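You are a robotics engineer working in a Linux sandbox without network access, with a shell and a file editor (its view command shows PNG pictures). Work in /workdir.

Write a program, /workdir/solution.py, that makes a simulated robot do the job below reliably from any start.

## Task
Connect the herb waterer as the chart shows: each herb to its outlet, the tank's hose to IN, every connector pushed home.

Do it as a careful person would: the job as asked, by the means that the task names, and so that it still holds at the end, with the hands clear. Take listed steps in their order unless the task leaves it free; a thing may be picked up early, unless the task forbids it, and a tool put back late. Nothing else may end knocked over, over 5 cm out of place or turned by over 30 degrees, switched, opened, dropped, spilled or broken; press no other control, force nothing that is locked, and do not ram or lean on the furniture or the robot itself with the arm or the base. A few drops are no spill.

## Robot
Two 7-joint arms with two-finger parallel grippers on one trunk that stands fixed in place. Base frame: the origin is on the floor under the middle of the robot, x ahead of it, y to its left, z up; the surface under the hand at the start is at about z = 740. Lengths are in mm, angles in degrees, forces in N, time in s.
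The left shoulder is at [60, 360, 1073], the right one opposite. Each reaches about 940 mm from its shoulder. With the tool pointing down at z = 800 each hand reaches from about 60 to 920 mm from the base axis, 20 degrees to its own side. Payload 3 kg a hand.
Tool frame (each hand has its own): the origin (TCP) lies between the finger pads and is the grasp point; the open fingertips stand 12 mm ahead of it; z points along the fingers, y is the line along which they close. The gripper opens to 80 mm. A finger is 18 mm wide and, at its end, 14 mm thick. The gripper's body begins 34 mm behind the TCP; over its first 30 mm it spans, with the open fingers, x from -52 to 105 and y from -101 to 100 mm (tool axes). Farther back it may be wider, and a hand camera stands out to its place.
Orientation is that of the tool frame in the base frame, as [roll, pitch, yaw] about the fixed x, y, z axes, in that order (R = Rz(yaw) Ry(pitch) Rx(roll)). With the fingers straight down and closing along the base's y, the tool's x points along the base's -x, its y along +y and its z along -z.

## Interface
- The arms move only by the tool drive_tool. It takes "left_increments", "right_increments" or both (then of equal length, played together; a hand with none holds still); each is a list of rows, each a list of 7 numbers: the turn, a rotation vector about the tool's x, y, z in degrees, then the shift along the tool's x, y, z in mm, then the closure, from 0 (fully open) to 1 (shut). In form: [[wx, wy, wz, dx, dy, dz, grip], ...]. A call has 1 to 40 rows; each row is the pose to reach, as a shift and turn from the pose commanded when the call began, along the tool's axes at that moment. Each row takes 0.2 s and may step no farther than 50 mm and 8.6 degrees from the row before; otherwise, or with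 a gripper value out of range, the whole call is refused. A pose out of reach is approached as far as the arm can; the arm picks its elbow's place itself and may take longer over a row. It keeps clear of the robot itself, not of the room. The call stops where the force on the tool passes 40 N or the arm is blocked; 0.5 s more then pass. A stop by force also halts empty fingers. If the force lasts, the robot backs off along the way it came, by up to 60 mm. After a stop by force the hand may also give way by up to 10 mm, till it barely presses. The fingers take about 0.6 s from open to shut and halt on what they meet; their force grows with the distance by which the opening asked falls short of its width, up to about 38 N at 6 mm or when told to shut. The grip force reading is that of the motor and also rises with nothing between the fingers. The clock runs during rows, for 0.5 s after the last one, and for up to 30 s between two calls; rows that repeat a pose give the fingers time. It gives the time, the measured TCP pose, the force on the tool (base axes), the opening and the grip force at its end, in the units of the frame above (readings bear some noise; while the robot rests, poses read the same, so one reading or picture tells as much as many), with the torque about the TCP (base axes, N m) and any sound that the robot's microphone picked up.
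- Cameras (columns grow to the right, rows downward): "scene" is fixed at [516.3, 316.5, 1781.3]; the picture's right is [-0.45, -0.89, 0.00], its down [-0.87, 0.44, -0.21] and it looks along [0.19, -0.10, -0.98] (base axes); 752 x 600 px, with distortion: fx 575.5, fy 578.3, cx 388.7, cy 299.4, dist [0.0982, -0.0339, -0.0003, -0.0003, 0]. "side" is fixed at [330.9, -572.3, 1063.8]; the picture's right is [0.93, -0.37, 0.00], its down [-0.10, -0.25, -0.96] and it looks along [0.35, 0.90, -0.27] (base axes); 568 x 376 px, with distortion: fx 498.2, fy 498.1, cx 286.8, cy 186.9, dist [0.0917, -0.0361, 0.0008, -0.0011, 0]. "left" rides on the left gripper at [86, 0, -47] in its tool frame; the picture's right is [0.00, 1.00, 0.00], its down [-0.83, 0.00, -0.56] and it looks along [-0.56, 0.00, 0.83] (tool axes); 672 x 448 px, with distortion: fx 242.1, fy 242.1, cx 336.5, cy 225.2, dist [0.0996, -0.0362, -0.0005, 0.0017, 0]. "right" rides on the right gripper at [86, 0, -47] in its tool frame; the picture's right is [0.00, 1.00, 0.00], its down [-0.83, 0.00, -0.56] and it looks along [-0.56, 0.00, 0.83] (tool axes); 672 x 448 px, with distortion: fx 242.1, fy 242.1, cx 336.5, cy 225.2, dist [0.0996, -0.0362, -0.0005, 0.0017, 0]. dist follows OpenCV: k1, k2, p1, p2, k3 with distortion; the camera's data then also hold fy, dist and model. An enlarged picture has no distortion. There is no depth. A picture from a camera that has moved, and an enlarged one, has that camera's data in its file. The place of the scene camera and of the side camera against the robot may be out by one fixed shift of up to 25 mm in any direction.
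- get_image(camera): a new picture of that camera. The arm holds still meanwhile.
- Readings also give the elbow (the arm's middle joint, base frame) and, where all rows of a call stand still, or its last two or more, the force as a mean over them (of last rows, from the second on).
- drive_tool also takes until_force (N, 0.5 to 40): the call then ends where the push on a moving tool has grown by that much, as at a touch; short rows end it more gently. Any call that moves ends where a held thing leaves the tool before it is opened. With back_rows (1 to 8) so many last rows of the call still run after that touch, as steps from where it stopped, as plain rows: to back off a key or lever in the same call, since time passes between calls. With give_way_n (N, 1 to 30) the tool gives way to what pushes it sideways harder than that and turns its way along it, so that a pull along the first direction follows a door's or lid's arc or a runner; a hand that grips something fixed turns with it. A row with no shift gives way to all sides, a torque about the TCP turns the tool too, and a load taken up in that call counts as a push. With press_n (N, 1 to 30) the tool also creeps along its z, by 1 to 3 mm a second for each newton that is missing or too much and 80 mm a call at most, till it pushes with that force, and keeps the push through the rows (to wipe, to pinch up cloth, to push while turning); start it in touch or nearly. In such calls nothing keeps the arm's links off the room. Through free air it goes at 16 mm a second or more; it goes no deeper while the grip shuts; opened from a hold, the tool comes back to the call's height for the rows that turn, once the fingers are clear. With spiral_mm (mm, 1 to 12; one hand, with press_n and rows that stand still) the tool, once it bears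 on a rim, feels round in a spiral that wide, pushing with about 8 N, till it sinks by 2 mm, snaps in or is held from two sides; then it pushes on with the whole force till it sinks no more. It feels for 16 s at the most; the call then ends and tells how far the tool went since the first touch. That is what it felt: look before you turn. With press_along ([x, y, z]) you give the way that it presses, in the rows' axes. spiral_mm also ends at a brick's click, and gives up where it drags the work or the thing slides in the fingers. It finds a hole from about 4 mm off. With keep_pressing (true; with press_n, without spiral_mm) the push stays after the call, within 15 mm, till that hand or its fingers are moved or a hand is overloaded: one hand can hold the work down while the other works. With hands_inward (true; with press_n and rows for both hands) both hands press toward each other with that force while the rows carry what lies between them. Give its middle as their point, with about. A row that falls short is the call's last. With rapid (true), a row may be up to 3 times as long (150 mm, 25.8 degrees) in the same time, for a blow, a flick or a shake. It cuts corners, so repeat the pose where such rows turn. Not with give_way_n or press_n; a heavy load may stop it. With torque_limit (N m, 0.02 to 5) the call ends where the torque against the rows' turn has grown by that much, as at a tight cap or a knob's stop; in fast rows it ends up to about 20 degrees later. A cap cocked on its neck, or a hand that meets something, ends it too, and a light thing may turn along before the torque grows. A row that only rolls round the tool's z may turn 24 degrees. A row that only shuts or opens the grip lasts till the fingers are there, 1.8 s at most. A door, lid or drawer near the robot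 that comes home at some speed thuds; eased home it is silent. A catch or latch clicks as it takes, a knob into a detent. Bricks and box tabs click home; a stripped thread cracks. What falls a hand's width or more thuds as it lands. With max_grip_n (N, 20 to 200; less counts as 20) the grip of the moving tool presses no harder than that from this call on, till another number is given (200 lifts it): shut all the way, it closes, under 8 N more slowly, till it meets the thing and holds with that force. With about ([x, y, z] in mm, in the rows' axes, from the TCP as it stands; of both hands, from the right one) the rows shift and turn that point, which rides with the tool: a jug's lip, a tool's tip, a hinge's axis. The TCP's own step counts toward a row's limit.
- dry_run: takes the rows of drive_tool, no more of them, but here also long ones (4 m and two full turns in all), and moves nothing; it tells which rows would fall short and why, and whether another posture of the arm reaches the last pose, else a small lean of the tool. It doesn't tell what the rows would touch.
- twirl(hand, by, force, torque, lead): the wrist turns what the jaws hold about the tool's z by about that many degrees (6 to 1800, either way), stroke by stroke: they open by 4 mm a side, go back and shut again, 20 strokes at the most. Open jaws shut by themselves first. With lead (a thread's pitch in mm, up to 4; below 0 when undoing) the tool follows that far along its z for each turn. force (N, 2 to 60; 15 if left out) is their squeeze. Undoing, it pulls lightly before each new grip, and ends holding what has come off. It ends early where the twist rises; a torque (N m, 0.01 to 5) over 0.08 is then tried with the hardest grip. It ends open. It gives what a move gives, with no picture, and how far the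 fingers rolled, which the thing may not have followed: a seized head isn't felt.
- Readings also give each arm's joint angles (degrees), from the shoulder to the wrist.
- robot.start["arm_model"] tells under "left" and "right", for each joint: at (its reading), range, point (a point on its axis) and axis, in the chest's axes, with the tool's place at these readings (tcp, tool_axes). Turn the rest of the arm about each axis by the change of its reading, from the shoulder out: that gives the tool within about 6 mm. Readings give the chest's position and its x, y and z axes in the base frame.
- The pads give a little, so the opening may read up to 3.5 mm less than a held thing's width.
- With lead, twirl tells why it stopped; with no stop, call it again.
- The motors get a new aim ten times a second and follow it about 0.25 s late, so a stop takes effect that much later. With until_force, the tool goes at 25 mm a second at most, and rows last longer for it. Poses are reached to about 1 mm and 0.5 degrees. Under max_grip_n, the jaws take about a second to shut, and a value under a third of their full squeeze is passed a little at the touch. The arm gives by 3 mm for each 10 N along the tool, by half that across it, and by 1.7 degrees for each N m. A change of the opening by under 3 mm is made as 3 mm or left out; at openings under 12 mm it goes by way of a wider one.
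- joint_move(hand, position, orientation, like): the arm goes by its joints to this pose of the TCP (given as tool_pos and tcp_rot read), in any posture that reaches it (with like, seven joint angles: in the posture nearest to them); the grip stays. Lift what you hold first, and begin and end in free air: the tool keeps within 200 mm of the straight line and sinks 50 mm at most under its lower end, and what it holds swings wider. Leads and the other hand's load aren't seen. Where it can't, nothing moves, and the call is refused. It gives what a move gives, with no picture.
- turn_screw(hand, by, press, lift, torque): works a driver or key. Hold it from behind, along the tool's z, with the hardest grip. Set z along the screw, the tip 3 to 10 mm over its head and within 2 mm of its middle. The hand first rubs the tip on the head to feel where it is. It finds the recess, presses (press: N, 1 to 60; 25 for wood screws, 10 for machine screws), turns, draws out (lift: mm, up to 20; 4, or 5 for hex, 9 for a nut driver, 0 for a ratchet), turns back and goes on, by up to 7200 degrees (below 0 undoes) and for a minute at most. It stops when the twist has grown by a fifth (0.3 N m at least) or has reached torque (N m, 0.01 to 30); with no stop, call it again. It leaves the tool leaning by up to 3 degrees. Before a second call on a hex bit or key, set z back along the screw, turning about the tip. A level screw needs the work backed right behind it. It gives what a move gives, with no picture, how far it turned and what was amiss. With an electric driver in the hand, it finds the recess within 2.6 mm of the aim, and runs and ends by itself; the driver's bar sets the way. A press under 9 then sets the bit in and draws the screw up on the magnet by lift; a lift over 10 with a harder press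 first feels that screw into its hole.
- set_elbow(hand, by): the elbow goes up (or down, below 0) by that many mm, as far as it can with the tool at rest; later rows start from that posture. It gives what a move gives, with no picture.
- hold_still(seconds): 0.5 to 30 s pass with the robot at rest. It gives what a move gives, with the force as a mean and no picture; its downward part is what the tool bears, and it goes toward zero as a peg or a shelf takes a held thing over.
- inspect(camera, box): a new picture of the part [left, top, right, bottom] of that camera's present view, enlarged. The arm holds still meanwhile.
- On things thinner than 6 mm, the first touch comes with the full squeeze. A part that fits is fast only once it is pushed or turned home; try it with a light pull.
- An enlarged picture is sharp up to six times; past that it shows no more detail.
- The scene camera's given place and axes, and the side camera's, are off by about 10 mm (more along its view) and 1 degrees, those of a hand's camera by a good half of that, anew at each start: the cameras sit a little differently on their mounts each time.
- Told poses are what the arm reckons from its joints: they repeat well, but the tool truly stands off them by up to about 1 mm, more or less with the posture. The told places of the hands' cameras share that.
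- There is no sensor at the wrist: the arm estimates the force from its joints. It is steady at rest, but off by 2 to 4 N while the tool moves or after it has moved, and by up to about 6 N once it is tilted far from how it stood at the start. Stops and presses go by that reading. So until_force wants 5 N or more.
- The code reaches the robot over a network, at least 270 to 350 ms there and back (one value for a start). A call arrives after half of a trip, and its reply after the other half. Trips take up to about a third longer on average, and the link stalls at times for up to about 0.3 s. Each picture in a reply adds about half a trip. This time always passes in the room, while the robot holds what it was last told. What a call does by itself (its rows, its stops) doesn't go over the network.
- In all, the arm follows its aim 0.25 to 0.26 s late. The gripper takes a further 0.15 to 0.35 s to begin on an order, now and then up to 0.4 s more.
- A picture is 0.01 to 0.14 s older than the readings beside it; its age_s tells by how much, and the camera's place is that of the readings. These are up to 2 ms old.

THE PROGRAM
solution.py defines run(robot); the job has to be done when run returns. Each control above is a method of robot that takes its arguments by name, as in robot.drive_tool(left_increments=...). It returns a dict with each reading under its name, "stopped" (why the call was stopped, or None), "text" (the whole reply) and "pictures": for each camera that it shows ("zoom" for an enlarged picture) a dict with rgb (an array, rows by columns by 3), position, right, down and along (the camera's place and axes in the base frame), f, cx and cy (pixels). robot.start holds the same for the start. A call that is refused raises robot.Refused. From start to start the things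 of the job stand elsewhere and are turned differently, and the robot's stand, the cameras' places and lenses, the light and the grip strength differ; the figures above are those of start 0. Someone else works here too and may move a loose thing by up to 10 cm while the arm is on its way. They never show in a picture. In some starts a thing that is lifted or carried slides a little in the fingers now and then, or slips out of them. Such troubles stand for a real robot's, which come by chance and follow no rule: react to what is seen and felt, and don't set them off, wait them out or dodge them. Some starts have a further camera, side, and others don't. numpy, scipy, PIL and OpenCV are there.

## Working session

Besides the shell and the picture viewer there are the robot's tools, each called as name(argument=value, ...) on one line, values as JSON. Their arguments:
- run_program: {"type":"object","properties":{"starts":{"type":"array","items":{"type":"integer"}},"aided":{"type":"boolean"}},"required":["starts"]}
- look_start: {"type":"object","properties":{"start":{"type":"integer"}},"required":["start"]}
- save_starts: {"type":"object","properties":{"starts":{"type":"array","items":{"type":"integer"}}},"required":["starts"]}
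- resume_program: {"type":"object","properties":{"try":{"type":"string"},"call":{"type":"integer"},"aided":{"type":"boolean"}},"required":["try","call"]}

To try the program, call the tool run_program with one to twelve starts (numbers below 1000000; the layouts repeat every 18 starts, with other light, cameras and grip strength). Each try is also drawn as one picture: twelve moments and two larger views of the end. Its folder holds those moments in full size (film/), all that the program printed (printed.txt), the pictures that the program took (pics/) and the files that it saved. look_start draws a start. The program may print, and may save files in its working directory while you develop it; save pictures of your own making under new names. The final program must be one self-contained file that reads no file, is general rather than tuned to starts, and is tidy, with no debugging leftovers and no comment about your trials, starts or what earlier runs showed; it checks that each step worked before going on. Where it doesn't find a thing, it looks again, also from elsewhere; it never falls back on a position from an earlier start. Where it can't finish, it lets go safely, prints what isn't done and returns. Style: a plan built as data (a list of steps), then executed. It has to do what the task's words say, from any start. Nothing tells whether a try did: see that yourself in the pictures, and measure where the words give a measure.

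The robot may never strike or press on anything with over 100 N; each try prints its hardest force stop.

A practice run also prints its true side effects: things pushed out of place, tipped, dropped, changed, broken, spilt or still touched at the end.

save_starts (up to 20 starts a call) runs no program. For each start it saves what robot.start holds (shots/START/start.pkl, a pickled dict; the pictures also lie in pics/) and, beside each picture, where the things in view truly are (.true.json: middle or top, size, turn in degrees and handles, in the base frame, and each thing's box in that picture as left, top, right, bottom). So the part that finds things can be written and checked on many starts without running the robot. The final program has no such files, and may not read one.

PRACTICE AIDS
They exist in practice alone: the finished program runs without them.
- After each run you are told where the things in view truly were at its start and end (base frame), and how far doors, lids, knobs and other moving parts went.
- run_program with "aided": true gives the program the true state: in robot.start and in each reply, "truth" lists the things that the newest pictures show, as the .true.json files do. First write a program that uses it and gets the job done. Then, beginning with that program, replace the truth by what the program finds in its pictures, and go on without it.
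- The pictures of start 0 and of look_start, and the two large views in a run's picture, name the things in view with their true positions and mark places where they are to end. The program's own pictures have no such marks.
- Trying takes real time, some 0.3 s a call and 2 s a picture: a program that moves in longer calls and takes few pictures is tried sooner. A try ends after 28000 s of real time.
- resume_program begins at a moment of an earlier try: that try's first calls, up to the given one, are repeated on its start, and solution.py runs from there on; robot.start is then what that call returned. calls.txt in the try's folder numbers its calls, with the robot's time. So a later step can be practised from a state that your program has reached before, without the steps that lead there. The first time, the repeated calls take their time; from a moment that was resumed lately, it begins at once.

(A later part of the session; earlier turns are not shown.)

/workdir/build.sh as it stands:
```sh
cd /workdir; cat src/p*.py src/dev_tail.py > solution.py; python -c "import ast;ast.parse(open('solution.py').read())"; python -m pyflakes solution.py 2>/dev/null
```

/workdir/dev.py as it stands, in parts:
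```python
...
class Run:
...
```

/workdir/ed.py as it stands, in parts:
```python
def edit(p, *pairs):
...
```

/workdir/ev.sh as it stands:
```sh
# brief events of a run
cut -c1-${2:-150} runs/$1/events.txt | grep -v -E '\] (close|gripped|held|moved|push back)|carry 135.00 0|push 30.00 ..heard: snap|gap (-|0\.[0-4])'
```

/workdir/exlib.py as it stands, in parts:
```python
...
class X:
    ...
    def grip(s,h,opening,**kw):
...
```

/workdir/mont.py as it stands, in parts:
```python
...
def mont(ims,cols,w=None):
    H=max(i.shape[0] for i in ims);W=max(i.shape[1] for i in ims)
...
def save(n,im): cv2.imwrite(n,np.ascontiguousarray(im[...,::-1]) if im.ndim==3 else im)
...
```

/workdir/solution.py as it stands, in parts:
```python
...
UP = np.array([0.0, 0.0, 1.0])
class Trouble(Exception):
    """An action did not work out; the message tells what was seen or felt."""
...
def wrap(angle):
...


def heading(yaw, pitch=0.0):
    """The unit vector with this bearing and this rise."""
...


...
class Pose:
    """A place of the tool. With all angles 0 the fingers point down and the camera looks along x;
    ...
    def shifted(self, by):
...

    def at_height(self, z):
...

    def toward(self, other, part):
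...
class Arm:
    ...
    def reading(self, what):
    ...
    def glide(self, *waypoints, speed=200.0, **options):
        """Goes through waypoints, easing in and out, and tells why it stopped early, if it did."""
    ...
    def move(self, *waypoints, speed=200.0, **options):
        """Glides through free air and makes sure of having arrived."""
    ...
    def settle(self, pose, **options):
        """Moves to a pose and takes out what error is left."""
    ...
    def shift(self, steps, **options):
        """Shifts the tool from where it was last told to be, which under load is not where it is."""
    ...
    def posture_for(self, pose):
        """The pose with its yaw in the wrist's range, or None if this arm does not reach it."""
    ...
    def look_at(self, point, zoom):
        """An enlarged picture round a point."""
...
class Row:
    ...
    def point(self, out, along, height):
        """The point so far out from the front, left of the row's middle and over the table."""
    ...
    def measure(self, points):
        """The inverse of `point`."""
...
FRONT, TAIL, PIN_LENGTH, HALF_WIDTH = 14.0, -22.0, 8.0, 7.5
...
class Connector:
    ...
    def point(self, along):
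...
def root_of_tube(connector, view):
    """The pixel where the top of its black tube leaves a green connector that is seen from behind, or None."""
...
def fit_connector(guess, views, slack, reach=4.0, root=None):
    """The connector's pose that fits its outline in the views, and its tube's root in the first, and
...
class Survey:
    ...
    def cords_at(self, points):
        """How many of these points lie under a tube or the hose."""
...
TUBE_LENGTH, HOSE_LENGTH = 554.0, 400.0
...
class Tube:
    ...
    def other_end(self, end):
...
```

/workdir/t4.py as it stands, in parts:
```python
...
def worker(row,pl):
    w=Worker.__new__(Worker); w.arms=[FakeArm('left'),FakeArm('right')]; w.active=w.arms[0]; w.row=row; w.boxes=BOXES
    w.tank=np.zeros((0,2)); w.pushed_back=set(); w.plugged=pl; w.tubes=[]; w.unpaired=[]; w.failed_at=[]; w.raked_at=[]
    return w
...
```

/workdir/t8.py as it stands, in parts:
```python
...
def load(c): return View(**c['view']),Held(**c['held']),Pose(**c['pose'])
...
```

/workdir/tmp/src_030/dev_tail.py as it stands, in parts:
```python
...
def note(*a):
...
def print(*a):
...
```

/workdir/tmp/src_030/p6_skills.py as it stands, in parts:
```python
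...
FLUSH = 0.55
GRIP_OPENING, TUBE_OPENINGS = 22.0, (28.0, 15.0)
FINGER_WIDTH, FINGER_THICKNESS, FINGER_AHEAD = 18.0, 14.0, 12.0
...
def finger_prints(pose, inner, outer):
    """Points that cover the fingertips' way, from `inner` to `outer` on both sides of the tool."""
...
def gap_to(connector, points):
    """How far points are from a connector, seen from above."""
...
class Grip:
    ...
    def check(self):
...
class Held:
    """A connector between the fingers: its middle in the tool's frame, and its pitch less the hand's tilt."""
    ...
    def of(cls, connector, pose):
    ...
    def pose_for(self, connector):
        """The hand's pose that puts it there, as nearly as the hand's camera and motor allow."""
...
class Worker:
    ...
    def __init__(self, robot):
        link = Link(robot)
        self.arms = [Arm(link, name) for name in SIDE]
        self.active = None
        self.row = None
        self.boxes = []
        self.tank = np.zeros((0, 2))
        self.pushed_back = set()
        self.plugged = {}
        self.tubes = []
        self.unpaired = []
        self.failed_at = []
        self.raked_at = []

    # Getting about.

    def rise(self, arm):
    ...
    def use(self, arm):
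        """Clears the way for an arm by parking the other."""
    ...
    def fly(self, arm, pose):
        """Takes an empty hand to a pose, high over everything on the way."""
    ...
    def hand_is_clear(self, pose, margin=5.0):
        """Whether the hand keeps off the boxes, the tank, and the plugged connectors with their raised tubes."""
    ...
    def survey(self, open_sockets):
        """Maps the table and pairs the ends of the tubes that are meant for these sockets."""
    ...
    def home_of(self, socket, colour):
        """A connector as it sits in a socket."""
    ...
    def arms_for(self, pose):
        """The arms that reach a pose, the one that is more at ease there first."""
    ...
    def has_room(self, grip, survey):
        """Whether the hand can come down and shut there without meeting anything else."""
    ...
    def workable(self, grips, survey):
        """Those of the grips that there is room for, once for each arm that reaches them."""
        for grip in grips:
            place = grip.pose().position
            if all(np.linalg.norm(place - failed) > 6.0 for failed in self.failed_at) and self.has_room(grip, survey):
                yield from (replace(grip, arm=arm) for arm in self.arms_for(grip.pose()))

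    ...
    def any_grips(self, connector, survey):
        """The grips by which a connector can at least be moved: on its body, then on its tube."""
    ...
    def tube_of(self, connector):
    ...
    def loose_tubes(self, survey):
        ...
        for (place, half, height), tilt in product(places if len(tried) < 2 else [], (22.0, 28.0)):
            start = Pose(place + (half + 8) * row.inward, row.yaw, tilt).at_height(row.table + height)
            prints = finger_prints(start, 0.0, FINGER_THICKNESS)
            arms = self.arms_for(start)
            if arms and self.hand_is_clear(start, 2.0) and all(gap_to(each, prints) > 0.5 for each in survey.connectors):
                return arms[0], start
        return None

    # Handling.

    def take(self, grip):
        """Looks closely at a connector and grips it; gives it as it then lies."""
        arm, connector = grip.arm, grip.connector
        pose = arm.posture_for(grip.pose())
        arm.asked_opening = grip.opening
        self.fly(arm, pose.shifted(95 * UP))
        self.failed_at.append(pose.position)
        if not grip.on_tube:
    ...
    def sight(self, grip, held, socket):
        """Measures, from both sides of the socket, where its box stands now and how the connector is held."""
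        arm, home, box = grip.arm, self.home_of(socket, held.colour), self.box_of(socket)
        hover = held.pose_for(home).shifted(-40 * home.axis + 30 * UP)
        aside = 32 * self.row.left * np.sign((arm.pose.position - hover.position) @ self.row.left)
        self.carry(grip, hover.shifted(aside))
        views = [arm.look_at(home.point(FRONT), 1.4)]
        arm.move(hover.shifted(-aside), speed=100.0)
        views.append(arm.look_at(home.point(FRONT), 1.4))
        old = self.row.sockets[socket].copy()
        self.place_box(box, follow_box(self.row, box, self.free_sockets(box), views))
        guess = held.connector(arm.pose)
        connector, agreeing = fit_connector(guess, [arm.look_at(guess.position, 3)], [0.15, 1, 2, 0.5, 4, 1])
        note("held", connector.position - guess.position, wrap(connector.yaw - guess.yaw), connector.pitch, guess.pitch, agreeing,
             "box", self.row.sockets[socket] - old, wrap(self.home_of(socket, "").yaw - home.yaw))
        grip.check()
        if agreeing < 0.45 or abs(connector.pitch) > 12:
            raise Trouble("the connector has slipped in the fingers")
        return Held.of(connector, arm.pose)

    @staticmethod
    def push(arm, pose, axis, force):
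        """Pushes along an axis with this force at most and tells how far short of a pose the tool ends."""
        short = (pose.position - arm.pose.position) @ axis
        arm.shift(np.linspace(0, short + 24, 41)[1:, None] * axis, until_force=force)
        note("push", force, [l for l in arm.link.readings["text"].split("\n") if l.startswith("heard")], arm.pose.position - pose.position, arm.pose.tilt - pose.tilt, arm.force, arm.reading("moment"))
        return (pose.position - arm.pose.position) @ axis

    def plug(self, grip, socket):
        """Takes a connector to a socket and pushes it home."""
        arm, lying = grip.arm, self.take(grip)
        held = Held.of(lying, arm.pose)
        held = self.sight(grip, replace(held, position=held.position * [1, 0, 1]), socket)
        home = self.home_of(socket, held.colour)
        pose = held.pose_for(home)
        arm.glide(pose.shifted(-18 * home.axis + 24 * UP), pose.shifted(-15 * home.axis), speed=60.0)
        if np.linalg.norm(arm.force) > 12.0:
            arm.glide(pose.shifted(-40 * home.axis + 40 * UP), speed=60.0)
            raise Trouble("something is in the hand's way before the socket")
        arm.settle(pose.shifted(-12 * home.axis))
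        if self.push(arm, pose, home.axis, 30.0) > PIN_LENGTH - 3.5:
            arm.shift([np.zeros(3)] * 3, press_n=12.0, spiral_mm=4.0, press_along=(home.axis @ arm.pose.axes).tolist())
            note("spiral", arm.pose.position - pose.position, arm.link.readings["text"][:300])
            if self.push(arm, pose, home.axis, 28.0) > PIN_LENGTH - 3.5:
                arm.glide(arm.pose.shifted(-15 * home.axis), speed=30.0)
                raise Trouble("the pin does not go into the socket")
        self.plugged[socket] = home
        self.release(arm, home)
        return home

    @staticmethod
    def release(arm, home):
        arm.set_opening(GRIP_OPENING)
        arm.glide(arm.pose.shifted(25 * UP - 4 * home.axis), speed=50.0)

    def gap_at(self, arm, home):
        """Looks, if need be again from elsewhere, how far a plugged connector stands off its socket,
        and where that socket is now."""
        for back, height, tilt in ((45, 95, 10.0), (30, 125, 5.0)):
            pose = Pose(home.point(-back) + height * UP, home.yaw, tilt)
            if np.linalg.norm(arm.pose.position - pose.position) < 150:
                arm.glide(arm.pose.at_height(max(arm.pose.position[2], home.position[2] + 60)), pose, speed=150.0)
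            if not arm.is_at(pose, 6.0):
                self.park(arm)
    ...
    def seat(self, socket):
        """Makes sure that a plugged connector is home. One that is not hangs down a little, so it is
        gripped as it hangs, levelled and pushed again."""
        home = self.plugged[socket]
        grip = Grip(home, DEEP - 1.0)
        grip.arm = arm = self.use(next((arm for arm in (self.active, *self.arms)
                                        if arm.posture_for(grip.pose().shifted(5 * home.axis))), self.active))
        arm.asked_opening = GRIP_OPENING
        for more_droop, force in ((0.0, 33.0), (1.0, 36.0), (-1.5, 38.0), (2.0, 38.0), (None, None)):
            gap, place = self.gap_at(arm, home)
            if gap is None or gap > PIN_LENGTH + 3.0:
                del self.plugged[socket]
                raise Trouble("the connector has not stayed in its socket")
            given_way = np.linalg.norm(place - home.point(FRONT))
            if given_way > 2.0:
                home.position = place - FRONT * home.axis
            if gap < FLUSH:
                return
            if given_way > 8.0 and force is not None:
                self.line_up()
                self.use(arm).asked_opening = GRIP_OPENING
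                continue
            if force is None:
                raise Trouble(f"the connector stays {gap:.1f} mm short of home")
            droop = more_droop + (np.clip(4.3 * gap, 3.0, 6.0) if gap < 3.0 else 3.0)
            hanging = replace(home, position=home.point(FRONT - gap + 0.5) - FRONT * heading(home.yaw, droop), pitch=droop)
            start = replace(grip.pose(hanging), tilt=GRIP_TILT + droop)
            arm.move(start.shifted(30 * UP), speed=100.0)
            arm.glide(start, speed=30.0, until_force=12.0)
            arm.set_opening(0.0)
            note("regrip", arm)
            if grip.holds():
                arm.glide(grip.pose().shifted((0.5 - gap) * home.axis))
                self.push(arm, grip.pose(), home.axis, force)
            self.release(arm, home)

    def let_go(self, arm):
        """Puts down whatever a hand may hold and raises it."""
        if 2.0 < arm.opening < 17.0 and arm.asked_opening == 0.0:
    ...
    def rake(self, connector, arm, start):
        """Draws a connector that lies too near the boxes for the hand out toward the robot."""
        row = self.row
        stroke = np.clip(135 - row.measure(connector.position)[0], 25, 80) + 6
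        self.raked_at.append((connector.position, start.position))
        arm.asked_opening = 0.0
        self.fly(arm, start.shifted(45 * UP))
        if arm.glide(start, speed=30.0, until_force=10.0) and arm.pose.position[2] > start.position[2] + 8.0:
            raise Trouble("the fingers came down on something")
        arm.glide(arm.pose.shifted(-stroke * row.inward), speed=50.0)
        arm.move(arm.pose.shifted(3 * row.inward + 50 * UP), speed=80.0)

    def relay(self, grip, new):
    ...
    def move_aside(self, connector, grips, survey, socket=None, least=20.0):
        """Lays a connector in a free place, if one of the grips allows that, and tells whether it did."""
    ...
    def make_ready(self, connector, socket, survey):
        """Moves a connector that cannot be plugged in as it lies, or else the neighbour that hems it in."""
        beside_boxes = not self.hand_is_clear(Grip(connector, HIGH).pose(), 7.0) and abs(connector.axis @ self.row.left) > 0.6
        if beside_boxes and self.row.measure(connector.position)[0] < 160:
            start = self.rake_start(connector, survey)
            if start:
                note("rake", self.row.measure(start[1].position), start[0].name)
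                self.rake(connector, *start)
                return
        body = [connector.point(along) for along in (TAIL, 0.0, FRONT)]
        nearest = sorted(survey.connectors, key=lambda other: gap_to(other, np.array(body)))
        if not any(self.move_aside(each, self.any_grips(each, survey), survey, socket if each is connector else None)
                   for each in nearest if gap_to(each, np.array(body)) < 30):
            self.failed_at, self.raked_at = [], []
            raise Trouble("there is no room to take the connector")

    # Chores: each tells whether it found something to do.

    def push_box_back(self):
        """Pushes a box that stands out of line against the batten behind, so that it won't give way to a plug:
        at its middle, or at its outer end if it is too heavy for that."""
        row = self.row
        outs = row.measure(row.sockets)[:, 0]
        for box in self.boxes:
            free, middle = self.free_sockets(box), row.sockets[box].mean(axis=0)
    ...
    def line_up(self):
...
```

View /workdir/tmp/a.png

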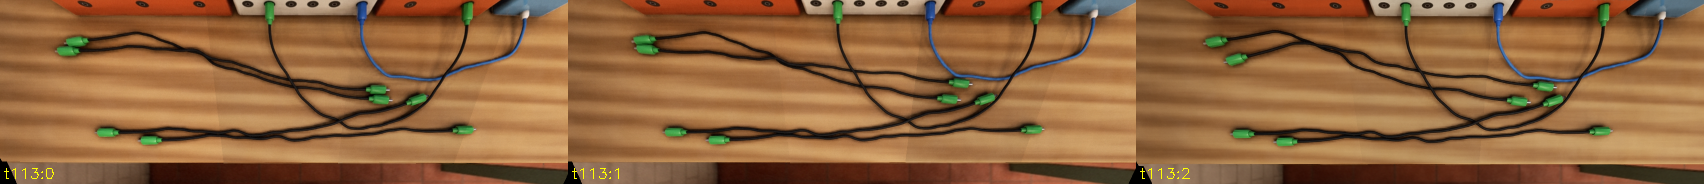

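```bash
cd /workdir; cat > /tmp/e2.py <<'E'
from ed import edit
edit('src/p6_skills.py',
('''            place = grip.pose().position
            if all(np.linalg.norm(place - failed) > 6.0 for failed in self.failed_at) and self.has_room(grip, survey):
''','''            place, apart = grip.pose().position, 25.0 if grip.on_tube else 6.0
            if all(np.linalg.norm(place - failed) > apart for failed in self.failed_at) and self.has_room(grip, survey):
'''),
('''        self.raked_at = []

''','''        self.raked_at = []
        self.slid_to = []

'''),
('''    # Handling.
''','''    def best_slide(self, connectors, survey):
        """An arm, a pose for its shut fingertips on one of these connectors, and the way to slide that
        one, more or less lengthwise, so that it lies free; or None."""
        row, slides = self.row, []
        for connector, ahead, aside in product(connectors, (50, -50), (-20, 0, 20)):
            beside, tube = heading(connector.yaw + 90), self.tube_of(connector)
            start = Pose(connector.position + aside / 5 * beside, row.yaw).at_height(row.table + 2 * HALF_WIDTH + FINGER_AHEAD)
            way = ahead * heading(connector.yaw) + aside * beside
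            end, body = start.shifted(way), np.array([connector.point(along) + way for along in (TAIL, 0.0, FRONT)])
            arms = [arm for arm in self.arms_for(start) if arm.posture_for(end)]
            others = [other for other in survey.connectors if other is not connector]
            anchor = row.sockets[-1] if connector.colour == "blue" or not tube else tube.other_end(connector).point(TAIL)
            pulls = ahead > 0 and tube not in self.loose_tubes(survey) and np.linalg.norm(body[0] - anchor) > TUBE_LENGTH - 50
            if arms and not pulls and self.hand_is_clear(start) and self.hand_is_clear(end):
                drawback = (abs(row.measure(end.position)[0] - 165) / 8 + survey.cords_at(finger_prints(end, 8.0, 24.0)) / 5
                            - min([25.0, *(gap_to(other, body) for other in others)])
                            + 20 * sum(gap_to(other, finger_prints(start, 0.0, FINGER_THICKNESS)) == 0 for other in others)
                            + 20 * sum(np.linalg.norm(end.position - tried) < 15 for tried in self.slid_to))
                slides.append((drawback, arms[0], start, way))
        return min(slides, key=lambda slide: slide[0])[1:] if slides else None

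    # Handling.
'''),
(('''        guess = held.connector(arm.pose)
        connector, agreeing''','''    @staticmethod
    def push('''),'''        note("box", self.row.sockets[socket] - old, wrap(self.home_of(socket, "").yaw - home.yaw))

    @staticmethod
    def check_hold(grip, held):
        """Looks how a connector is held now: its tube may have swung it between the fingers."""
        arm, guess = grip.arm, held.connector(grip.arm.pose)
        view = arm.look_at(guess.position, 3)
        connector, agreeing = fit_connector(guess, [view], [0.15, 1, 2, 0.5, 5, 1], root=root_of_tube(guess, view))
        note("held", connector.position - guess.position, wrap(connector.yaw - guess.yaw), connector.pitch, guess.pitch, agreeing)
        grip.check()
        if agreeing < 0.35 or abs(connector.pitch) > 22:
            raise Trouble("the connector has slipped in the fingers")
        return Held.of(connector, arm.pose)

'''),
('''        """Measures, from both sides of the socket, where its box stands now and how the connector is held."""''',
 '''        """Brings a connector before its socket and measures, from both sides, where the box stands now."""'''),
(('''    @staticmethod
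    def push(''','''    @staticmethod
    def release('''),'''    @staticmethod
    def push(arm, pose, axis, force):
        """Pushes along an axis toward a pose and beyond, with this force at most, and tells whether a snap was heard."""
        short = (pose.position - arm.pose.position) @ axis
        arm.shift(np.linspace(0, short + 24, 41)[1:, None] * axis, until_force=force)
        note("push", force, [l for l in arm.link.readings["text"].split("\\n") if l.startswith("heard")], arm.pose.position - pose.position, arm.pose.tilt - pose.tilt, arm.force, arm.reading("moment"))
        return "snap" in arm.link.readings["text"]

    def plug(self, grip, socket):
        """Takes a connector to a socket and pushes it in. Where the pin is seen to have missed, it aims anew."""
        arm, lying = grip.arm, self.take(grip)
        held = Held.of(lying, arm.pose)
        held = replace(held, position=held.position * [1, 0, 1])
        for _ in range(3):
            self.sight(grip, held, socket)
            held, home = self.check_hold(grip, held), self.home_of(socket, held.colour)
            pose = held.pose_for(home)
            arm.glide(pose.shifted(-18 * home.axis + 24 * UP), pose.shifted(-15 * home.axis), speed=60.0)
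            if np.linalg.norm(arm.force) > 12.0:
                arm.glide(pose.shifted(-40 * home.axis + 40 * UP), speed=60.0)
                raise Trouble("something is in the hand's way before the socket")
            arm.settle(pose.shifted(-12 * home.axis))
            snapped = self.push(arm, pose, home.axis, 30.0)
            if not snapped:
                held = self.check_hold(grip, held)
            miss = held.connector(arm.pose).point(FRONT + PIN_LENGTH) - home.point(FRONT + PIN_LENGTH)
            note("miss", snapped, miss)
            if snapped or (abs(miss[2]) < 3.0 and miss @ home.axis > 1.0 - PIN_LENGTH):
                self.plugged[socket] = home
                self.release(arm, home)
                return home
            arm.glide(arm.pose.shifted(-20 * home.axis), speed=30.0)
        raise Trouble("the pin does not go into the socket")

'''),
(('''            gap, place = self.gap_at(arm, home)
''','''            droop = more_droop'''),'''            gap, place = self.gap_at(arm, home)
            if gap is None:
                break
            given_way = np.linalg.norm(place - home.point(FRONT))
            if given_way > 2.0:
                home.position = place - FRONT * home.axis
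            if gap < FLUSH:
                return
            if force is None:
                raise Trouble(f"the connector stays {gap:.1f} mm short of home")
            if given_way > 8.0 and gap < PIN_LENGTH:
                self.line_up()
                self.use(arm).asked_opening = GRIP_OPENING
                continue
'''),
('''            note("regrip", arm)
''','''            note("regrip", arm)
            if gap > PIN_LENGTH + 1.5:
                break
'''),
('''                self.push(arm, grip.pose(), home.axis, force)
            self.release(arm, home)
''','''                self.push(arm, grip.pose(), home.axis, force)
            self.release(arm, home)
        del self.plugged[socket]
        raise Trouble("the connector has not stayed in its socket")
'''),
('''        gripped as it hangs, levelled and pushed again."""''','''        gripped as it hangs, levelled and pushed again; if its pin is out, it is only taken away."""'''),
('''        arm.glide(arm.pose.shifted(-stroke * row.inward), speed=50.0)
        arm.move(arm.pose.shifted(3 * row.inward + 50 * UP), speed=80.0)
''','''        if arm.glide(arm.pose.shifted(-stroke * row.inward), speed=50.0, until_force=8.0):
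            note("rake stopped", arm)
            arm.glide(arm.pose.toward(start.at_height(arm.pose.position[2]), 0.4), speed=50.0)
        arm.move(arm.pose.shifted(3 * row.inward + 50 * UP), speed=80.0)

    def slide(self, arm, start, way):
        """Slides a connector over the table under the shut fingertips."""
        self.slid_to.append(start.position + way)
        arm.asked_opening = 0.0
        self.fly(arm, start.shifted(30 * UP))
        arm.settle(start.shifted(8 * UP))
        arm.glide(start.shifted(-5 * UP), speed=15.0, until_force=7.0)
        arm.shift(np.r_[0, 0, 0, np.linspace(0, 1, 8)][:, None] * way, press_n=7.0)
        note("slid", arm)
        arm.move(arm.pose.shifted(40 * UP), speed=80.0)
'''),
(('''        body = [connector.point(along) for along in (TAIL, 0.0, FRONT)]
''','''    # Chores'''),'''        body = np.array([connector.point(along) for along in (TAIL, 0.0, FRONT)])
        near = sorted((each for each in survey.connectors if gap_to(each, body) < 30), key=lambda each: gap_to(each, body))
        if any(self.move_aside(each, self.any_grips(each, survey), survey, socket if each is connector else None) for each in near):
            return
        self.failed_at, self.raked_at = [], []
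        slide = self.best_slide(near, survey)
        if not slide:
            raise Trouble("there is no room to take the connector")
        note("slide", slide[0].name, self.row.measure(slide[1].position), slide[2])
        self.slide(*slide)

'''))
E
PYTHONPATH=. python /tmp/e2.py; sed -i 's/w.raked_at=\[\]/w.raked_at=[]; w.slid_to=[]/' t4.py; sh build.sh; python names.py; echo "RESUME=('031_start113',191)" > ex.py; cat src/p*.py src/dev_tail.py exh.py ex.py > solution.py; grep -n "snap" runs/031_start113/trace.txt | head -2 | cut -c250-700
```

```text
unused local speed glide
unused local axes shift
unused local closure shift
unused local left chart_words
unused local line chart_words
unused local label_views read_chart
unused local words read_chart
unused local runs read_chart
unused local socket read_chart
unused local turn hulls
unused local octagon hulls
unused local pixels outside_by
unused local width fit_connector
unused local connector is_crossed
unused local way genexpr
unused local point sharpest
unused local first pairings
unused local unlikeness recognise
unused local a recognise
unused local inner finger_prints
unused local outer finger_prints
unused local link __init__
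unused local socket free_place
unused local worker boots
unused local ends connect
unused top ['time']
unused methods []
unknown attrs []
unused attrs []
longest line 267
 changed by as much as was asked; the commanded pose now lies on the row's line, as far along as the tool got right joints allow a turn about the tool's z of: [160.0, -290.0] heard: snap stopped in row 27 (right hand): the force on the tool changed by as much as was asked; the commanded pose now lies on the row's line, as far along as the tool got
y as much as was asked; the commanded pose now lies on the row's line, as far along as the tool got left joints allow a turn about the tool's z of: [300.0, -150.0] heard: snap stopped in row 26 (left hand): the force on the tool changed by as much as was asked; the commanded pose now lies on the row's line, as far along as the tool got
```

resume_program(try="031_start113", call=191, aided=true)

```text
start 113: the program ran to its end; ended at 1301 s after 542 calls; force stops 1, the hardest at 40 N; side effects: none; picture: runs/033_start113/film.png
truly, at the start (base frame, mm): black tube middle [453.0, 43.0, 743.0]; green connector middle [442.0, 340.0, 748.0], turned 172.0 degrees; green connector middle [463.0, -253.0, 748.0], turned 179.0 degrees; black tube middle [475.0, 126.0, 743.0]; green connector middle [457.0, 421.0, 748.0], turned 162.0 degrees; green connector middle [540.0, -160.0, 748.0], turned -68.0 degrees; black tube middle [514.0, 49.0, 743.0]; green connector middle [503.0, 346.0, 748.0], turned 155.0 degrees; green connector middle [525.0, -247.0, 748.0], turned 175.0 degrees; black tube middle [595.0, 134.0, 743.0]; green connector middle [616.0, 427.0, 748.0], turned 0.0 degrees; green connector middle [602.0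, -159.0, 748.0], turned -173.0 degrees; black tube middle [609.0, 200.0, 745.0]; green connector middle [605.0, 497.0, 748.0], turned -1.0 degrees; green connector middle [602.0, -96.0, 748.0], turned 177.0 degrees; blue hose middle [633.0, -189.0, 745.0]
truly, at the end (base frame, mm): black tube middle [553.0, 114.0, 761.0]; green connector middle [668.0, 235.0, 780.0], turned -15.0 degrees; green connector middle [668.0, 150.0, 780.0], turned -145.0 degrees; black tube middle [541.0, 253.0, 756.0]; green connector middle [668.0, 434.0, 780.0], turned -14.0 degrees; green connector middle [668.0, 74.0, 780.0], turned -162.0 degrees; black tube middle [537.0, -62.0, 756.0]; green connector middle [668.0, 112.0, 780.0], turned 22.0 degrees; green connector middle [668.0, -235.0, 780.0], turned 150.0 degrees; black tube middle [539.0, 152.0, 755.0]; green connector middle [668.0, 334.0, 780.0], turned -15.0 degrees; green connector middle [668.0, -2.0, 780.0], turned 161.0 degrees; black tube middle [528.0, -9.0, 757.0]; green connector middle [668.0, 36.0, 780.0], turned -89.0 degrees; green connector middle [668.0, -135.0, 780.0], turned -169.0 degrees; blue hose middle [592.0, -204.0, 752.0]
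the tank's hose to IN: no loose tube is in sight
the tank's hose to IN: no loose tube is in sight
the tank's hose to IN: no loose tube is in sight
the tank's hose to IN: no loose tube is in sight
the tank's hose to IN: no loose tube is in sight
the tank's hose to IN: no loose tube is in sight
the tank's hose to IN: no loose tube is in sight
the tank's hose to IN: no loose tube is in sight
the tank's hose to IN: no loose tube is in sight
the tank's hose to IN: no loose tube is in sight
the tank's hose to IN: no loose tube is in sight
the tank's hose to IN: no loose tube is in sight
Not done: the tank's hose to IN
```

```bash
cd /workdir; sh ev.sh 033_start113 170 | grep -v -E 'miss True|\] box|no loose' | head -70; python - <<'E'
import pickle
o=pickle.load(open('runs/031_start113/log.pkl','rb'))
print([e for e in o['log'] if e['calls']<=191][-1]['plugged'])
E
```

```text
[198 p5 t353] ORDER 179 [((1, 7), 90), ((0, 5), 209), ((6, 9), 225), ((2, 3), 91)]
[198 p5 t353] MOVE pot 2 to outlet 5 7 [ 158.8 -180.9    7.5] 264 11 [42, 11, 11, 42] 8 278.00
[198 p5 t353] slide right [ 136.1 -175.5   27. ] [22.2 49.1  0. ]
[203 p5 t370] slid right [ 114.  -126.8   21.8] [-0.1  0.2 -0.3] F[1.5 0.5 0.1] o0.0
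[211 p10 t376] ORDER 160 [((1, 7), 94), ((0, 5), 210), ((6, 9), 226), ((2, 3), 88)]
[211 p10 t376] MOVE pot 2 to outlet 5 7 [ 159.5 -181.2    7.6] 263 37 [73, 70, 37, 37] 8 279.00
[211 p10 t376] relay 7 left 20.50 -11.00 0.00 False [ 160.8 -192.2   20.6] [ 195.  -170.     7.5] 262.74
[232 p17 t415] ORDER 185 [((1, 7), 104), ((0, 5), 210), ((6, 9), 226), ((2, 3), 88)]
[232 p17 t415] MOVE pot 2 to outlet 5 7 [ 198.3 -171.8    7.6] 255 65 [90, 90, 65, 65] 8 280.00
[261 p28 t468] MOVE pot 2 to outlet 5 1 [ 38.1 403.4   7.5] 85 45 [45, 90, 90, 45] 7 280.00
[261 p28 t468] rake [ 28.8 370.   15.8] left
[265 p28 t486] rake stopped left [ 93.1 370.2  15.9] [-0.  28.1 -0.3] F[ 2.   0.3 -1.7] o0.0
[274 p33 t495] MOVE pot 2 to outlet 5 1 [106.1 407.8   7.5] 100 2 [2, 81, 81, 2] 7 281.00
[274 p33 t495] rake [ 89.9 403.8  19.5] left
[286 p38 t518] MOVE pot 2 to outlet 5 1 [141.  405.8   7.5] 110 2 [2, 2, 81, 78] 7 280.00
[286 p38 t518] relay 1 left 15.70 9.00 0.00 True [106.8 147.   14.4] [145.  340.    7.5] 110.47
[303 p43 t552] MOVE pot 2 to outlet 5 1 [126.7 349.6   7.5] 105 3 [3, 74, 53, 3] 7 280.00
[303 p43 t552] relay 1 left 15.70 9.00 0.00 True [106.8 284.5  14.4] [125.  290.    7.5] 105.48
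[320 p48 t585] MOVE pot 2 to outlet 5 1 [106.5 305.7   7.5] 95 29 [29, 74, 29, 29] 7 281.00
[320 p48 t585] rake [ 90.6 301.7  19.5] left
[332 p53 t608] MOVE pot 2 to outlet 5 1 [135.4 313.5   7.5] 102 30 [30, 30, 79, 54] 7 280.00
[361 p64 t662] ORDER 102 [((0, 5), 210), ((2, 3), 227), ((6, 9), 173)]
[361 p64 t662] MOVE pot 1 to outlet 3 0 [223.3 334.4   7.5] 91 74 [74, 90, 74] 6 281.00
[392 p75 t722] MOVE pot 1 to outlet 3 5 [ 190.9 -134.4    7.5] 270 86 [86, 90, 86] 5 281.00
[421 p86 t774] ORDER 82 [((2, 3), 228), ((6, 9), 177)]
[421 p86 t774] MOVE pot 3 to outlet 1 2 [237.2 253.3   7.5] 92 90 [90, 90] 4 280.00
[449 p97 t827] MOVE pot 3 to outlet 1 3 [ 214.8 -322.9    7.5] 279 90 [90, 90] 3 280.00
[478 p108 t881] ORDER 73 [((6, 9), 176)]
[478 p108 t881] MOVE pot 4 to outlet 4 9 [ 135.3 -222.1    7.5] 275 90 [90] 2 279.00
[507 p119 t933] MOVE pot 4 to outlet 4 6 [200.8 263.8   7.5] 85 90 [90] 1 280.00
[732 p215 t1296] PRINT Not done: the tank's hose to IN
{10: 'green', 4: 'green'}
```

```bash
cd /workdir; grep -h -c "\] gap" runs/02[5-9]*/events.txt runs/03*/events.txt | paste -sd+ | bc; grep -A2 "gap None" runs/02[3-9]*/events.txt runs/03*/events.txt | cut -c1-170 | head -50; grep -E "\] (held|miss)" runs/033_start113/events.txt | cut -c1-120
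```

```text
runs/024_start114/events.txt:[457 p197 t791] gap None None
runs/024_start114/events.txt:[459 p198 t793] gap None None
runs/024_start114/events.txt-[459 p198 t793] PRINT pot 3 to outlet 1 (from the left): the connector has not stayed in its socket
runs/024_start114/events.txt:[465 p199 t804] gap None None
runs/024_start114/events.txt:[467 p200 t806] gap None None
runs/024_start114/events.txt-[467 p200 t806] PRINT the tank's hose to IN: the connector has not stayed in its socket
runs/024_start114/events.txt-[475 p205 t812] MOVE the tank's hose t 8 [ 179.7 -395.4    7.5] 10 [90, 90, 90] 7 280.00
--
runs/024_start119/events.txt:[756 p257 t1420] gap None None
runs/024_start119/events.txt:[758 p258 t1422] gap None None
runs/024_start119/events.txt-[758 p258 t1422] PRINT pot 1 to outlet 3 (from the left): the connector has not stayed in its socket
runs/024_start119/events.txt-[762 p259 t1428] gap 0.86 [ 2.4 -0.7  0. ]
--
runs/024_start119/events.txt:[1039 p359 t1928] gap None None
runs/024_start119/events.txt:[1041 p360 t1930] gap None None
runs/024_start119/events.txt-[1041 p360 t1930] PRINT pot 3 to outlet 1 (from the left): the connector has not stayed in its socket
runs/024_start119/events.txt:[1045 p361 t1935] gap None None
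runs/024_start119/events.txt:[1047 p362 t1938] gap None None
runs/024_start119/events.txt-[1047 p362 t1938] PRINT pot 1 to outlet 3 (from the left): the connector has not stayed in its socket
runs/024_start119/events.txt:[1051 p363 t1942] gap None None
runs/024_start119/events.txt:[1053 p364 t1945] gap None None
runs/024_start119/events.txt-[1053 p364 t1945] PRINT pot 4 to outlet 4 (from the left): the connector has not stayed in its socket
runs/024_start119/events.txt:[1057 p365 t1950] gap None None
runs/024_start119/events.txt:[1059 p366 t1952] gap None None
runs/024_start119/events.txt-[1059 p366 t1952] PRINT the tank's hose to IN: the connector has not stayed in its socket
runs/024_start119/events.txt:[1065 p367 t1964] gap None None
runs/024_start119/events.txt:[1067 p368 t1966] gap None None
runs/024_start119/events.txt-[1067 p368 t1966] PRINT pot 4 to outlet 4 (from the left): the connector has not stayed in its socket
runs/024_start119/events.txt-[1069 p368 t1970] PRINT Not done: the tank's hose to IN; pot 3 to outlet 1 (from the left); pot 4 to outlet 4 (from the left); pot 2 to outle
--
runs/027_start125/events.txt:[647 p226 t1211] gap None None
runs/027_start125/events.txt:[649 p227 t1213] gap None None
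runs/027_start125/events.txt-[649 p227 t1213] PRINT pot 1 to outlet 3 (from the left): the connector has not stayed in its socket
runs/027_start125/events.txt-[653 p228 t1219] gap 0.15 [ 1.1 -0.8  0. ]
[247 p22 t446] held [ 0.  -0.1 -0.9] -0.16 0.19 -0.28 0.72
[251 p22 t459] miss True [ 1.7 -0.4 -0.6]
[347 p58 t639] held [ 0.1 -0.1 -0.2] -0.16 -0.90 -0.06 0.64
[351 p58 t653] miss True [ 7.6 -0.1 -1.1]
[375 p69 t692] held [ 0.1 -0.1 -0.5] -0.16 0.20 0.10 0.81
[378 p69 t703] miss True [ 1.4 -0.2 -0.2]
[407 p80 t752] held [ 0.  -0.1 -0.2] 0.10 1.78 0.09 0.78
[411 p80 t765] miss True [ 1.3 -0.7 -0.5]
[435 p91 t802] held [ 0.1 -0.3 -0.5] -0.01 0.52 -0.28 0.68
[439 p91 t815] miss True [-1.2 -0.4 -0.1]
[464 p102 t859] held [ 0.  -0.1  0.5] -0.04 4.35 -0.14 0.73
[468 p102 t872] miss True [-0.8 -0.3 -0.1]
[493 p113 t910] held [ 0.   0.  -1.5] 0.02 2.34 -0.17 0.61
[497 p113 t924] miss True [ 5.1  0.1 -1.5]
[521 p124 t960] held [ 0.  -0.1  0.1] -0.06 0.46 0.05 0.78
[524 p124 t971] miss True [ 0.1 -0.5 -0.3]bash: bc: command not found
```

```bash
cd /workdir; echo "RESUME=('031_start109',444)" > ex.py; python tj.py 031_start109 440-453 | cut -c1-60; python - <<'E'
import pickle
o=pickle.load(open('runs/031_start109/log.pkl','rb'))
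print([(e['calls'],e['tag'],sorted(e['plugged'])) for e in o['log'] if 440<=e['calls']<=449])
E
```

```text
440 787.5 move<settle        l  647   85  793 |  180   29  1
441 789.0 settle<plug        l  647   84  792 |  180   29 -1
442 795.2 shift<push         l  660   84  792 | -180   28 -1
443 797.5 set_opening<releas l  660   84  792 |  180   28 -1
444 799.4 release<plug       l  656   84  817 | -180   29 -1
445 801.4 gap_at<seat        l  622   84  875 | -180   10 -1
447 804.2 swing<fly          l  505  128 1171 | -180   -8 -1
453 811.6 swing<fly          l  488  -14  910 | -180   28   
[(446, 'gap_at', [0, 2, 3, 4, 5, 6, 8, 9, 10]), (448, 'overlook', [0, 2, 3, 4, 5, 6, 8, 9, 10]), (449, 'overlook', [0, 2, 3, 4, 5, 6, 8, 9, 10])]
```

```bash
cd /workdir; python - <<'E'
from dev import *
ims=[]
for n,I in (('027_start125',(225,226)),('024_start114',(196,197,198,199)),('024_start119',(256,257))):
    r=Run(n)
    for i in I:
        im=cv2.resize(r.view(i).rgb[::-1,::-1],(420,280)); cv2.putText(im,f'{n} {i}',(3,14),0,.5,(255,255,0),1); ims.append(im)
save('tmp/a.png',mont(ims,4))
E
echo "RESUME=('031_start109',446)" > ex.py; cat src/p*.py src/dev_tail.py exh.py ex.py > solution.py
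```

```text
(no output)
```

View /workdir/tmp/a.png

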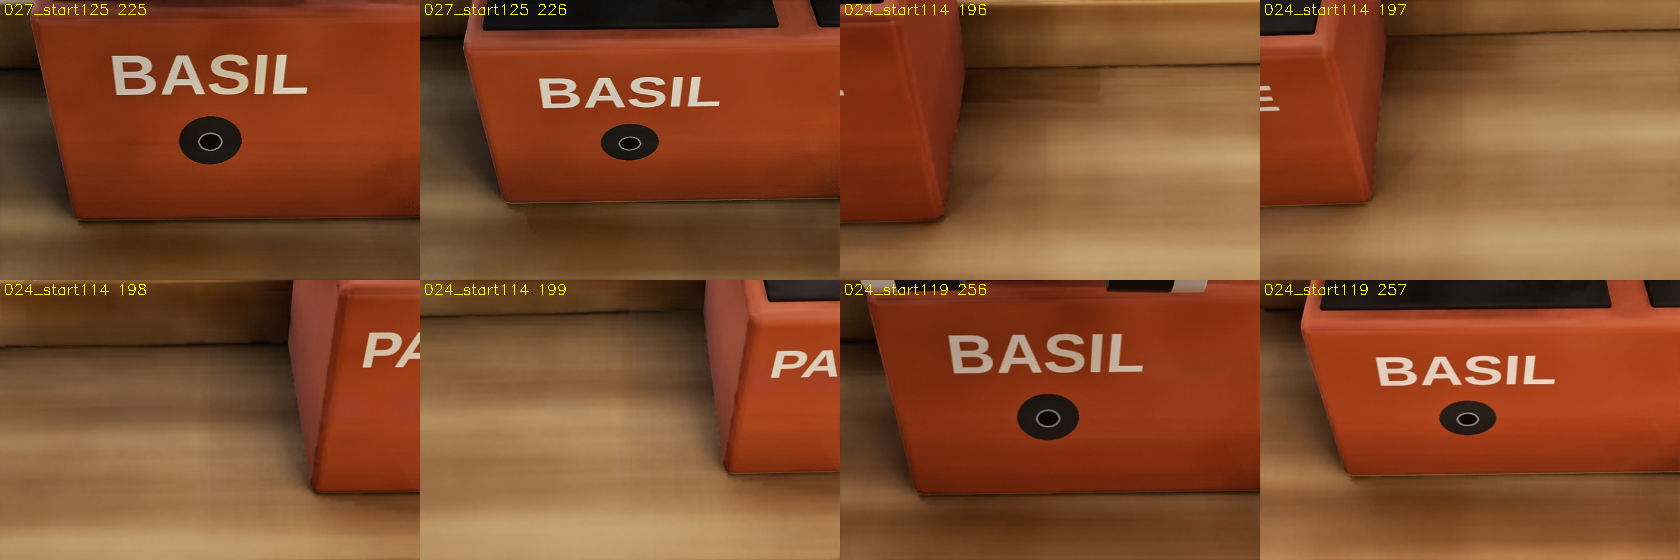

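resume_program(try="031_start109", call=446, aided=true)

```text
start 109: the program ran to its end; ended at 999 s after 108 calls; force stops 1, the hardest at 40 N; side effects: none; picture: runs/034_start109/film.png
truly, at the start (base frame, mm): black tube middle [446.0, 61.0, 743.0]; green connector middle [464.0, 357.0, 748.0], turned 152.0 degrees; green connector middle [428.0, -235.0, 748.0], turned 168.0 degrees; black tube middle [470.0, 293.0, 744.0]; green connector middle [479.0, 589.0, 748.0], turned 160.0 degrees; green connector middle [418.0, 2.0, 748.0], turned -106.0 degrees; black tube middle [503.0, 90.0, 744.0]; green connector middle [499.0, 386.0, 748.0], turned 171.0 degrees; green connector middle [504.0, -206.0, 748.0], turned 165.0 degrees; black tube middle [498.0, 150.0, 743.0]; green connector middle [545.0, 442.0, 748.0], turned 161.0 degrees; green connector middle [474.0, -144.0, 748.0], turned 168.0 degrees; black tube middle [579.0, 90.0, 743.0]; green connector middle [599.0, 386.0, 748.0], turned 164.0 degrees; green connector middle [560.0, -206.0, 748.0], turned 172.0 degrees; blue hose middle [609.0, -146.0, 745.0]
truly, at the end (base frame, mm): black tube middle [516.0, 249.0, 757.0]; green connector middle [668.0, 287.0, 780.0], turned 30.0 degrees; green connector middle [668.0, 199.0, 780.0], turned 155.0 degrees; black tube middle [523.0, 31.0, 756.0]; green connector middle [667.0, 86.0, 780.0], turned 33.0 degrees; green connector middle [667.0, -85.0, 780.0], turned 164.0 degrees; black tube middle [552.0, 323.0, 756.0]; green connector middle [668.0, 486.0, 779.0], turned -28.0 degrees; green connector middle [667.0, 124.0, 780.0], turned -118.0 degrees; black tube middle [535.0, 215.0, 758.0]; green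 connector middle [668.0, 386.0, 780.0], turned -81.0 degrees; green connector middle [667.0, 47.0, 780.0], turned 159.0 degrees; black tube middle [537.0, -12.0, 755.0]; green connector middle [668.0, 161.0, 780.0], turned 17.0 degrees; green connector middle [668.0, -185.0, 780.0], turned -172.0 degrees; blue hose middle [585.0, -158.0, 753.0]
All connectors are home.
```

```bash
cd /workdir; cut -c1-170 runs/034_start109/events.txt | head -30; sh build.sh; mkdir -p tmp/src_035; cp src/* tmp/src_035/; cat > ok.py <<'E'
import sys,re,glob
# ok.py RUNPREFIX : brief statistics of the events
for d in sorted(glob.glob(f'runs/{sys.argv[1]}*')):
    try: ev=open(d+'/events.txt').read()
    except OSError: continue
    n=lambda s:len(re.findall(s,ev))
    print(d[5:],'t',re.findall(r' t(\d+)\]',ev)[-1],'moves',n(r'\] MOVE'),'relay',n(r'\] relay'),'rake',n(r'\] rake \['),'slide',n(r'\] slide'),'haul',n(r'\] haul '),'regrip',n(r'\] regrip'),'nosnap',n('miss False'),'|',[l.split(': ',1)[-1][:45] for l in re.findall(r'PRINT (.*)',ev)])
E
```

```text
[452 p5 t804] ORDER 86 [((1, 7), 124)]
[452 p5 t804] MOVE pot 2 to outlet 5 7 [ 193.9 -157.     7.6] 253 90 [90] 2 279.00
[457 p7 t816] close [ 194.8 -158.     8.9] 254.40 -1.83 0.72
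[460 p7 t822] gripped left [ 193.  -151.    21.7] [-105.5   27.9    0.1] F[-0.7  0.4  0.2] o13.7
[461 p7 t824] carry 135.00 0
[465 p9 t831] box [-0.3 -0.2 -0.2] -0.07
[466 p10 t831] held [ 0.  -0.  -0.5] 0.20 4.85 -0.23 0.85
[470 p10 t844] push 30.00 ['heard: snap'] [ 4.6  0.  -0.9] -0.85 [-1.3  0.1 -2.2] [-0.1 -0.   0.2]
[470 p10 t844] miss True [ 4.3  0.1 -1.4]
[474 p11 t850] gap -0.11 [ 0.5 -0.2  0. ]
[480 p16 t853] MOVE pot 2 to outlet 5 1 [ 88.7 370.7   7.5] 78 90 [90] 1 278.00
[480 p16 t853] rake [ 83.6 340.5  15.8] left
[492 p21 t874] MOVE pot 2 to outlet 5 1 [140.9 373.    7.5] 82 90 [90] 1 279.00
[497 p23 t884] close [141.9 373.6   7.9] 82.34 0.24 0.92
[501 p23 t892] gripped left [143.6 366.1  21.5] [82.5 28.  -0.4] F[1.4 1.  2.6] o14.1
[502 p23 t894] carry 135.00 0
[506 p25 t901] box [ 0.  -0.3 -0.1] 0.00
[507 p26 t901] held [0.  0.1 0.1] 0.10 0.70 -0.06 0.86
[511 p26 t915] push 30.00 ['heard: snap'] [ 7.4  0.3 -0. ] -0.80 [-3.1  1.5 -0.4] [-0.2 -0.3  0.2]
[511 p26 t915] miss True [ 7.2  0.4 -0.4]
[515 p27 t921] gap -0.22 [0.9 0.  0. ]
[517 p28 t924] gap 0.49 [-0.1 -0.5  0. ]
[521 p29 t932] gap 0.27 [0.7 0.3 0. ]
[525 p30 t939] gap -0.25 [ 0.1 -0.2  0. ]
[529 p31 t947] gap 0.01 [ 0.4 -0.5  0. ]
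[533 p32 t955] gap 0.13 [ 0.1 -0.7  0. ]
[535 p33 t957] gap 0.16 [ 1.5 -0.5  0. ]
[537 p34 t960] gap 0.13 [ 0.4 -0.5  0. ]
[541 p35 t968] gap 0.17 [ 1.6 -0.2  0. ]
[545 p36 t977] gap 0.15 [ 0.8 -0.5  0. ]
```

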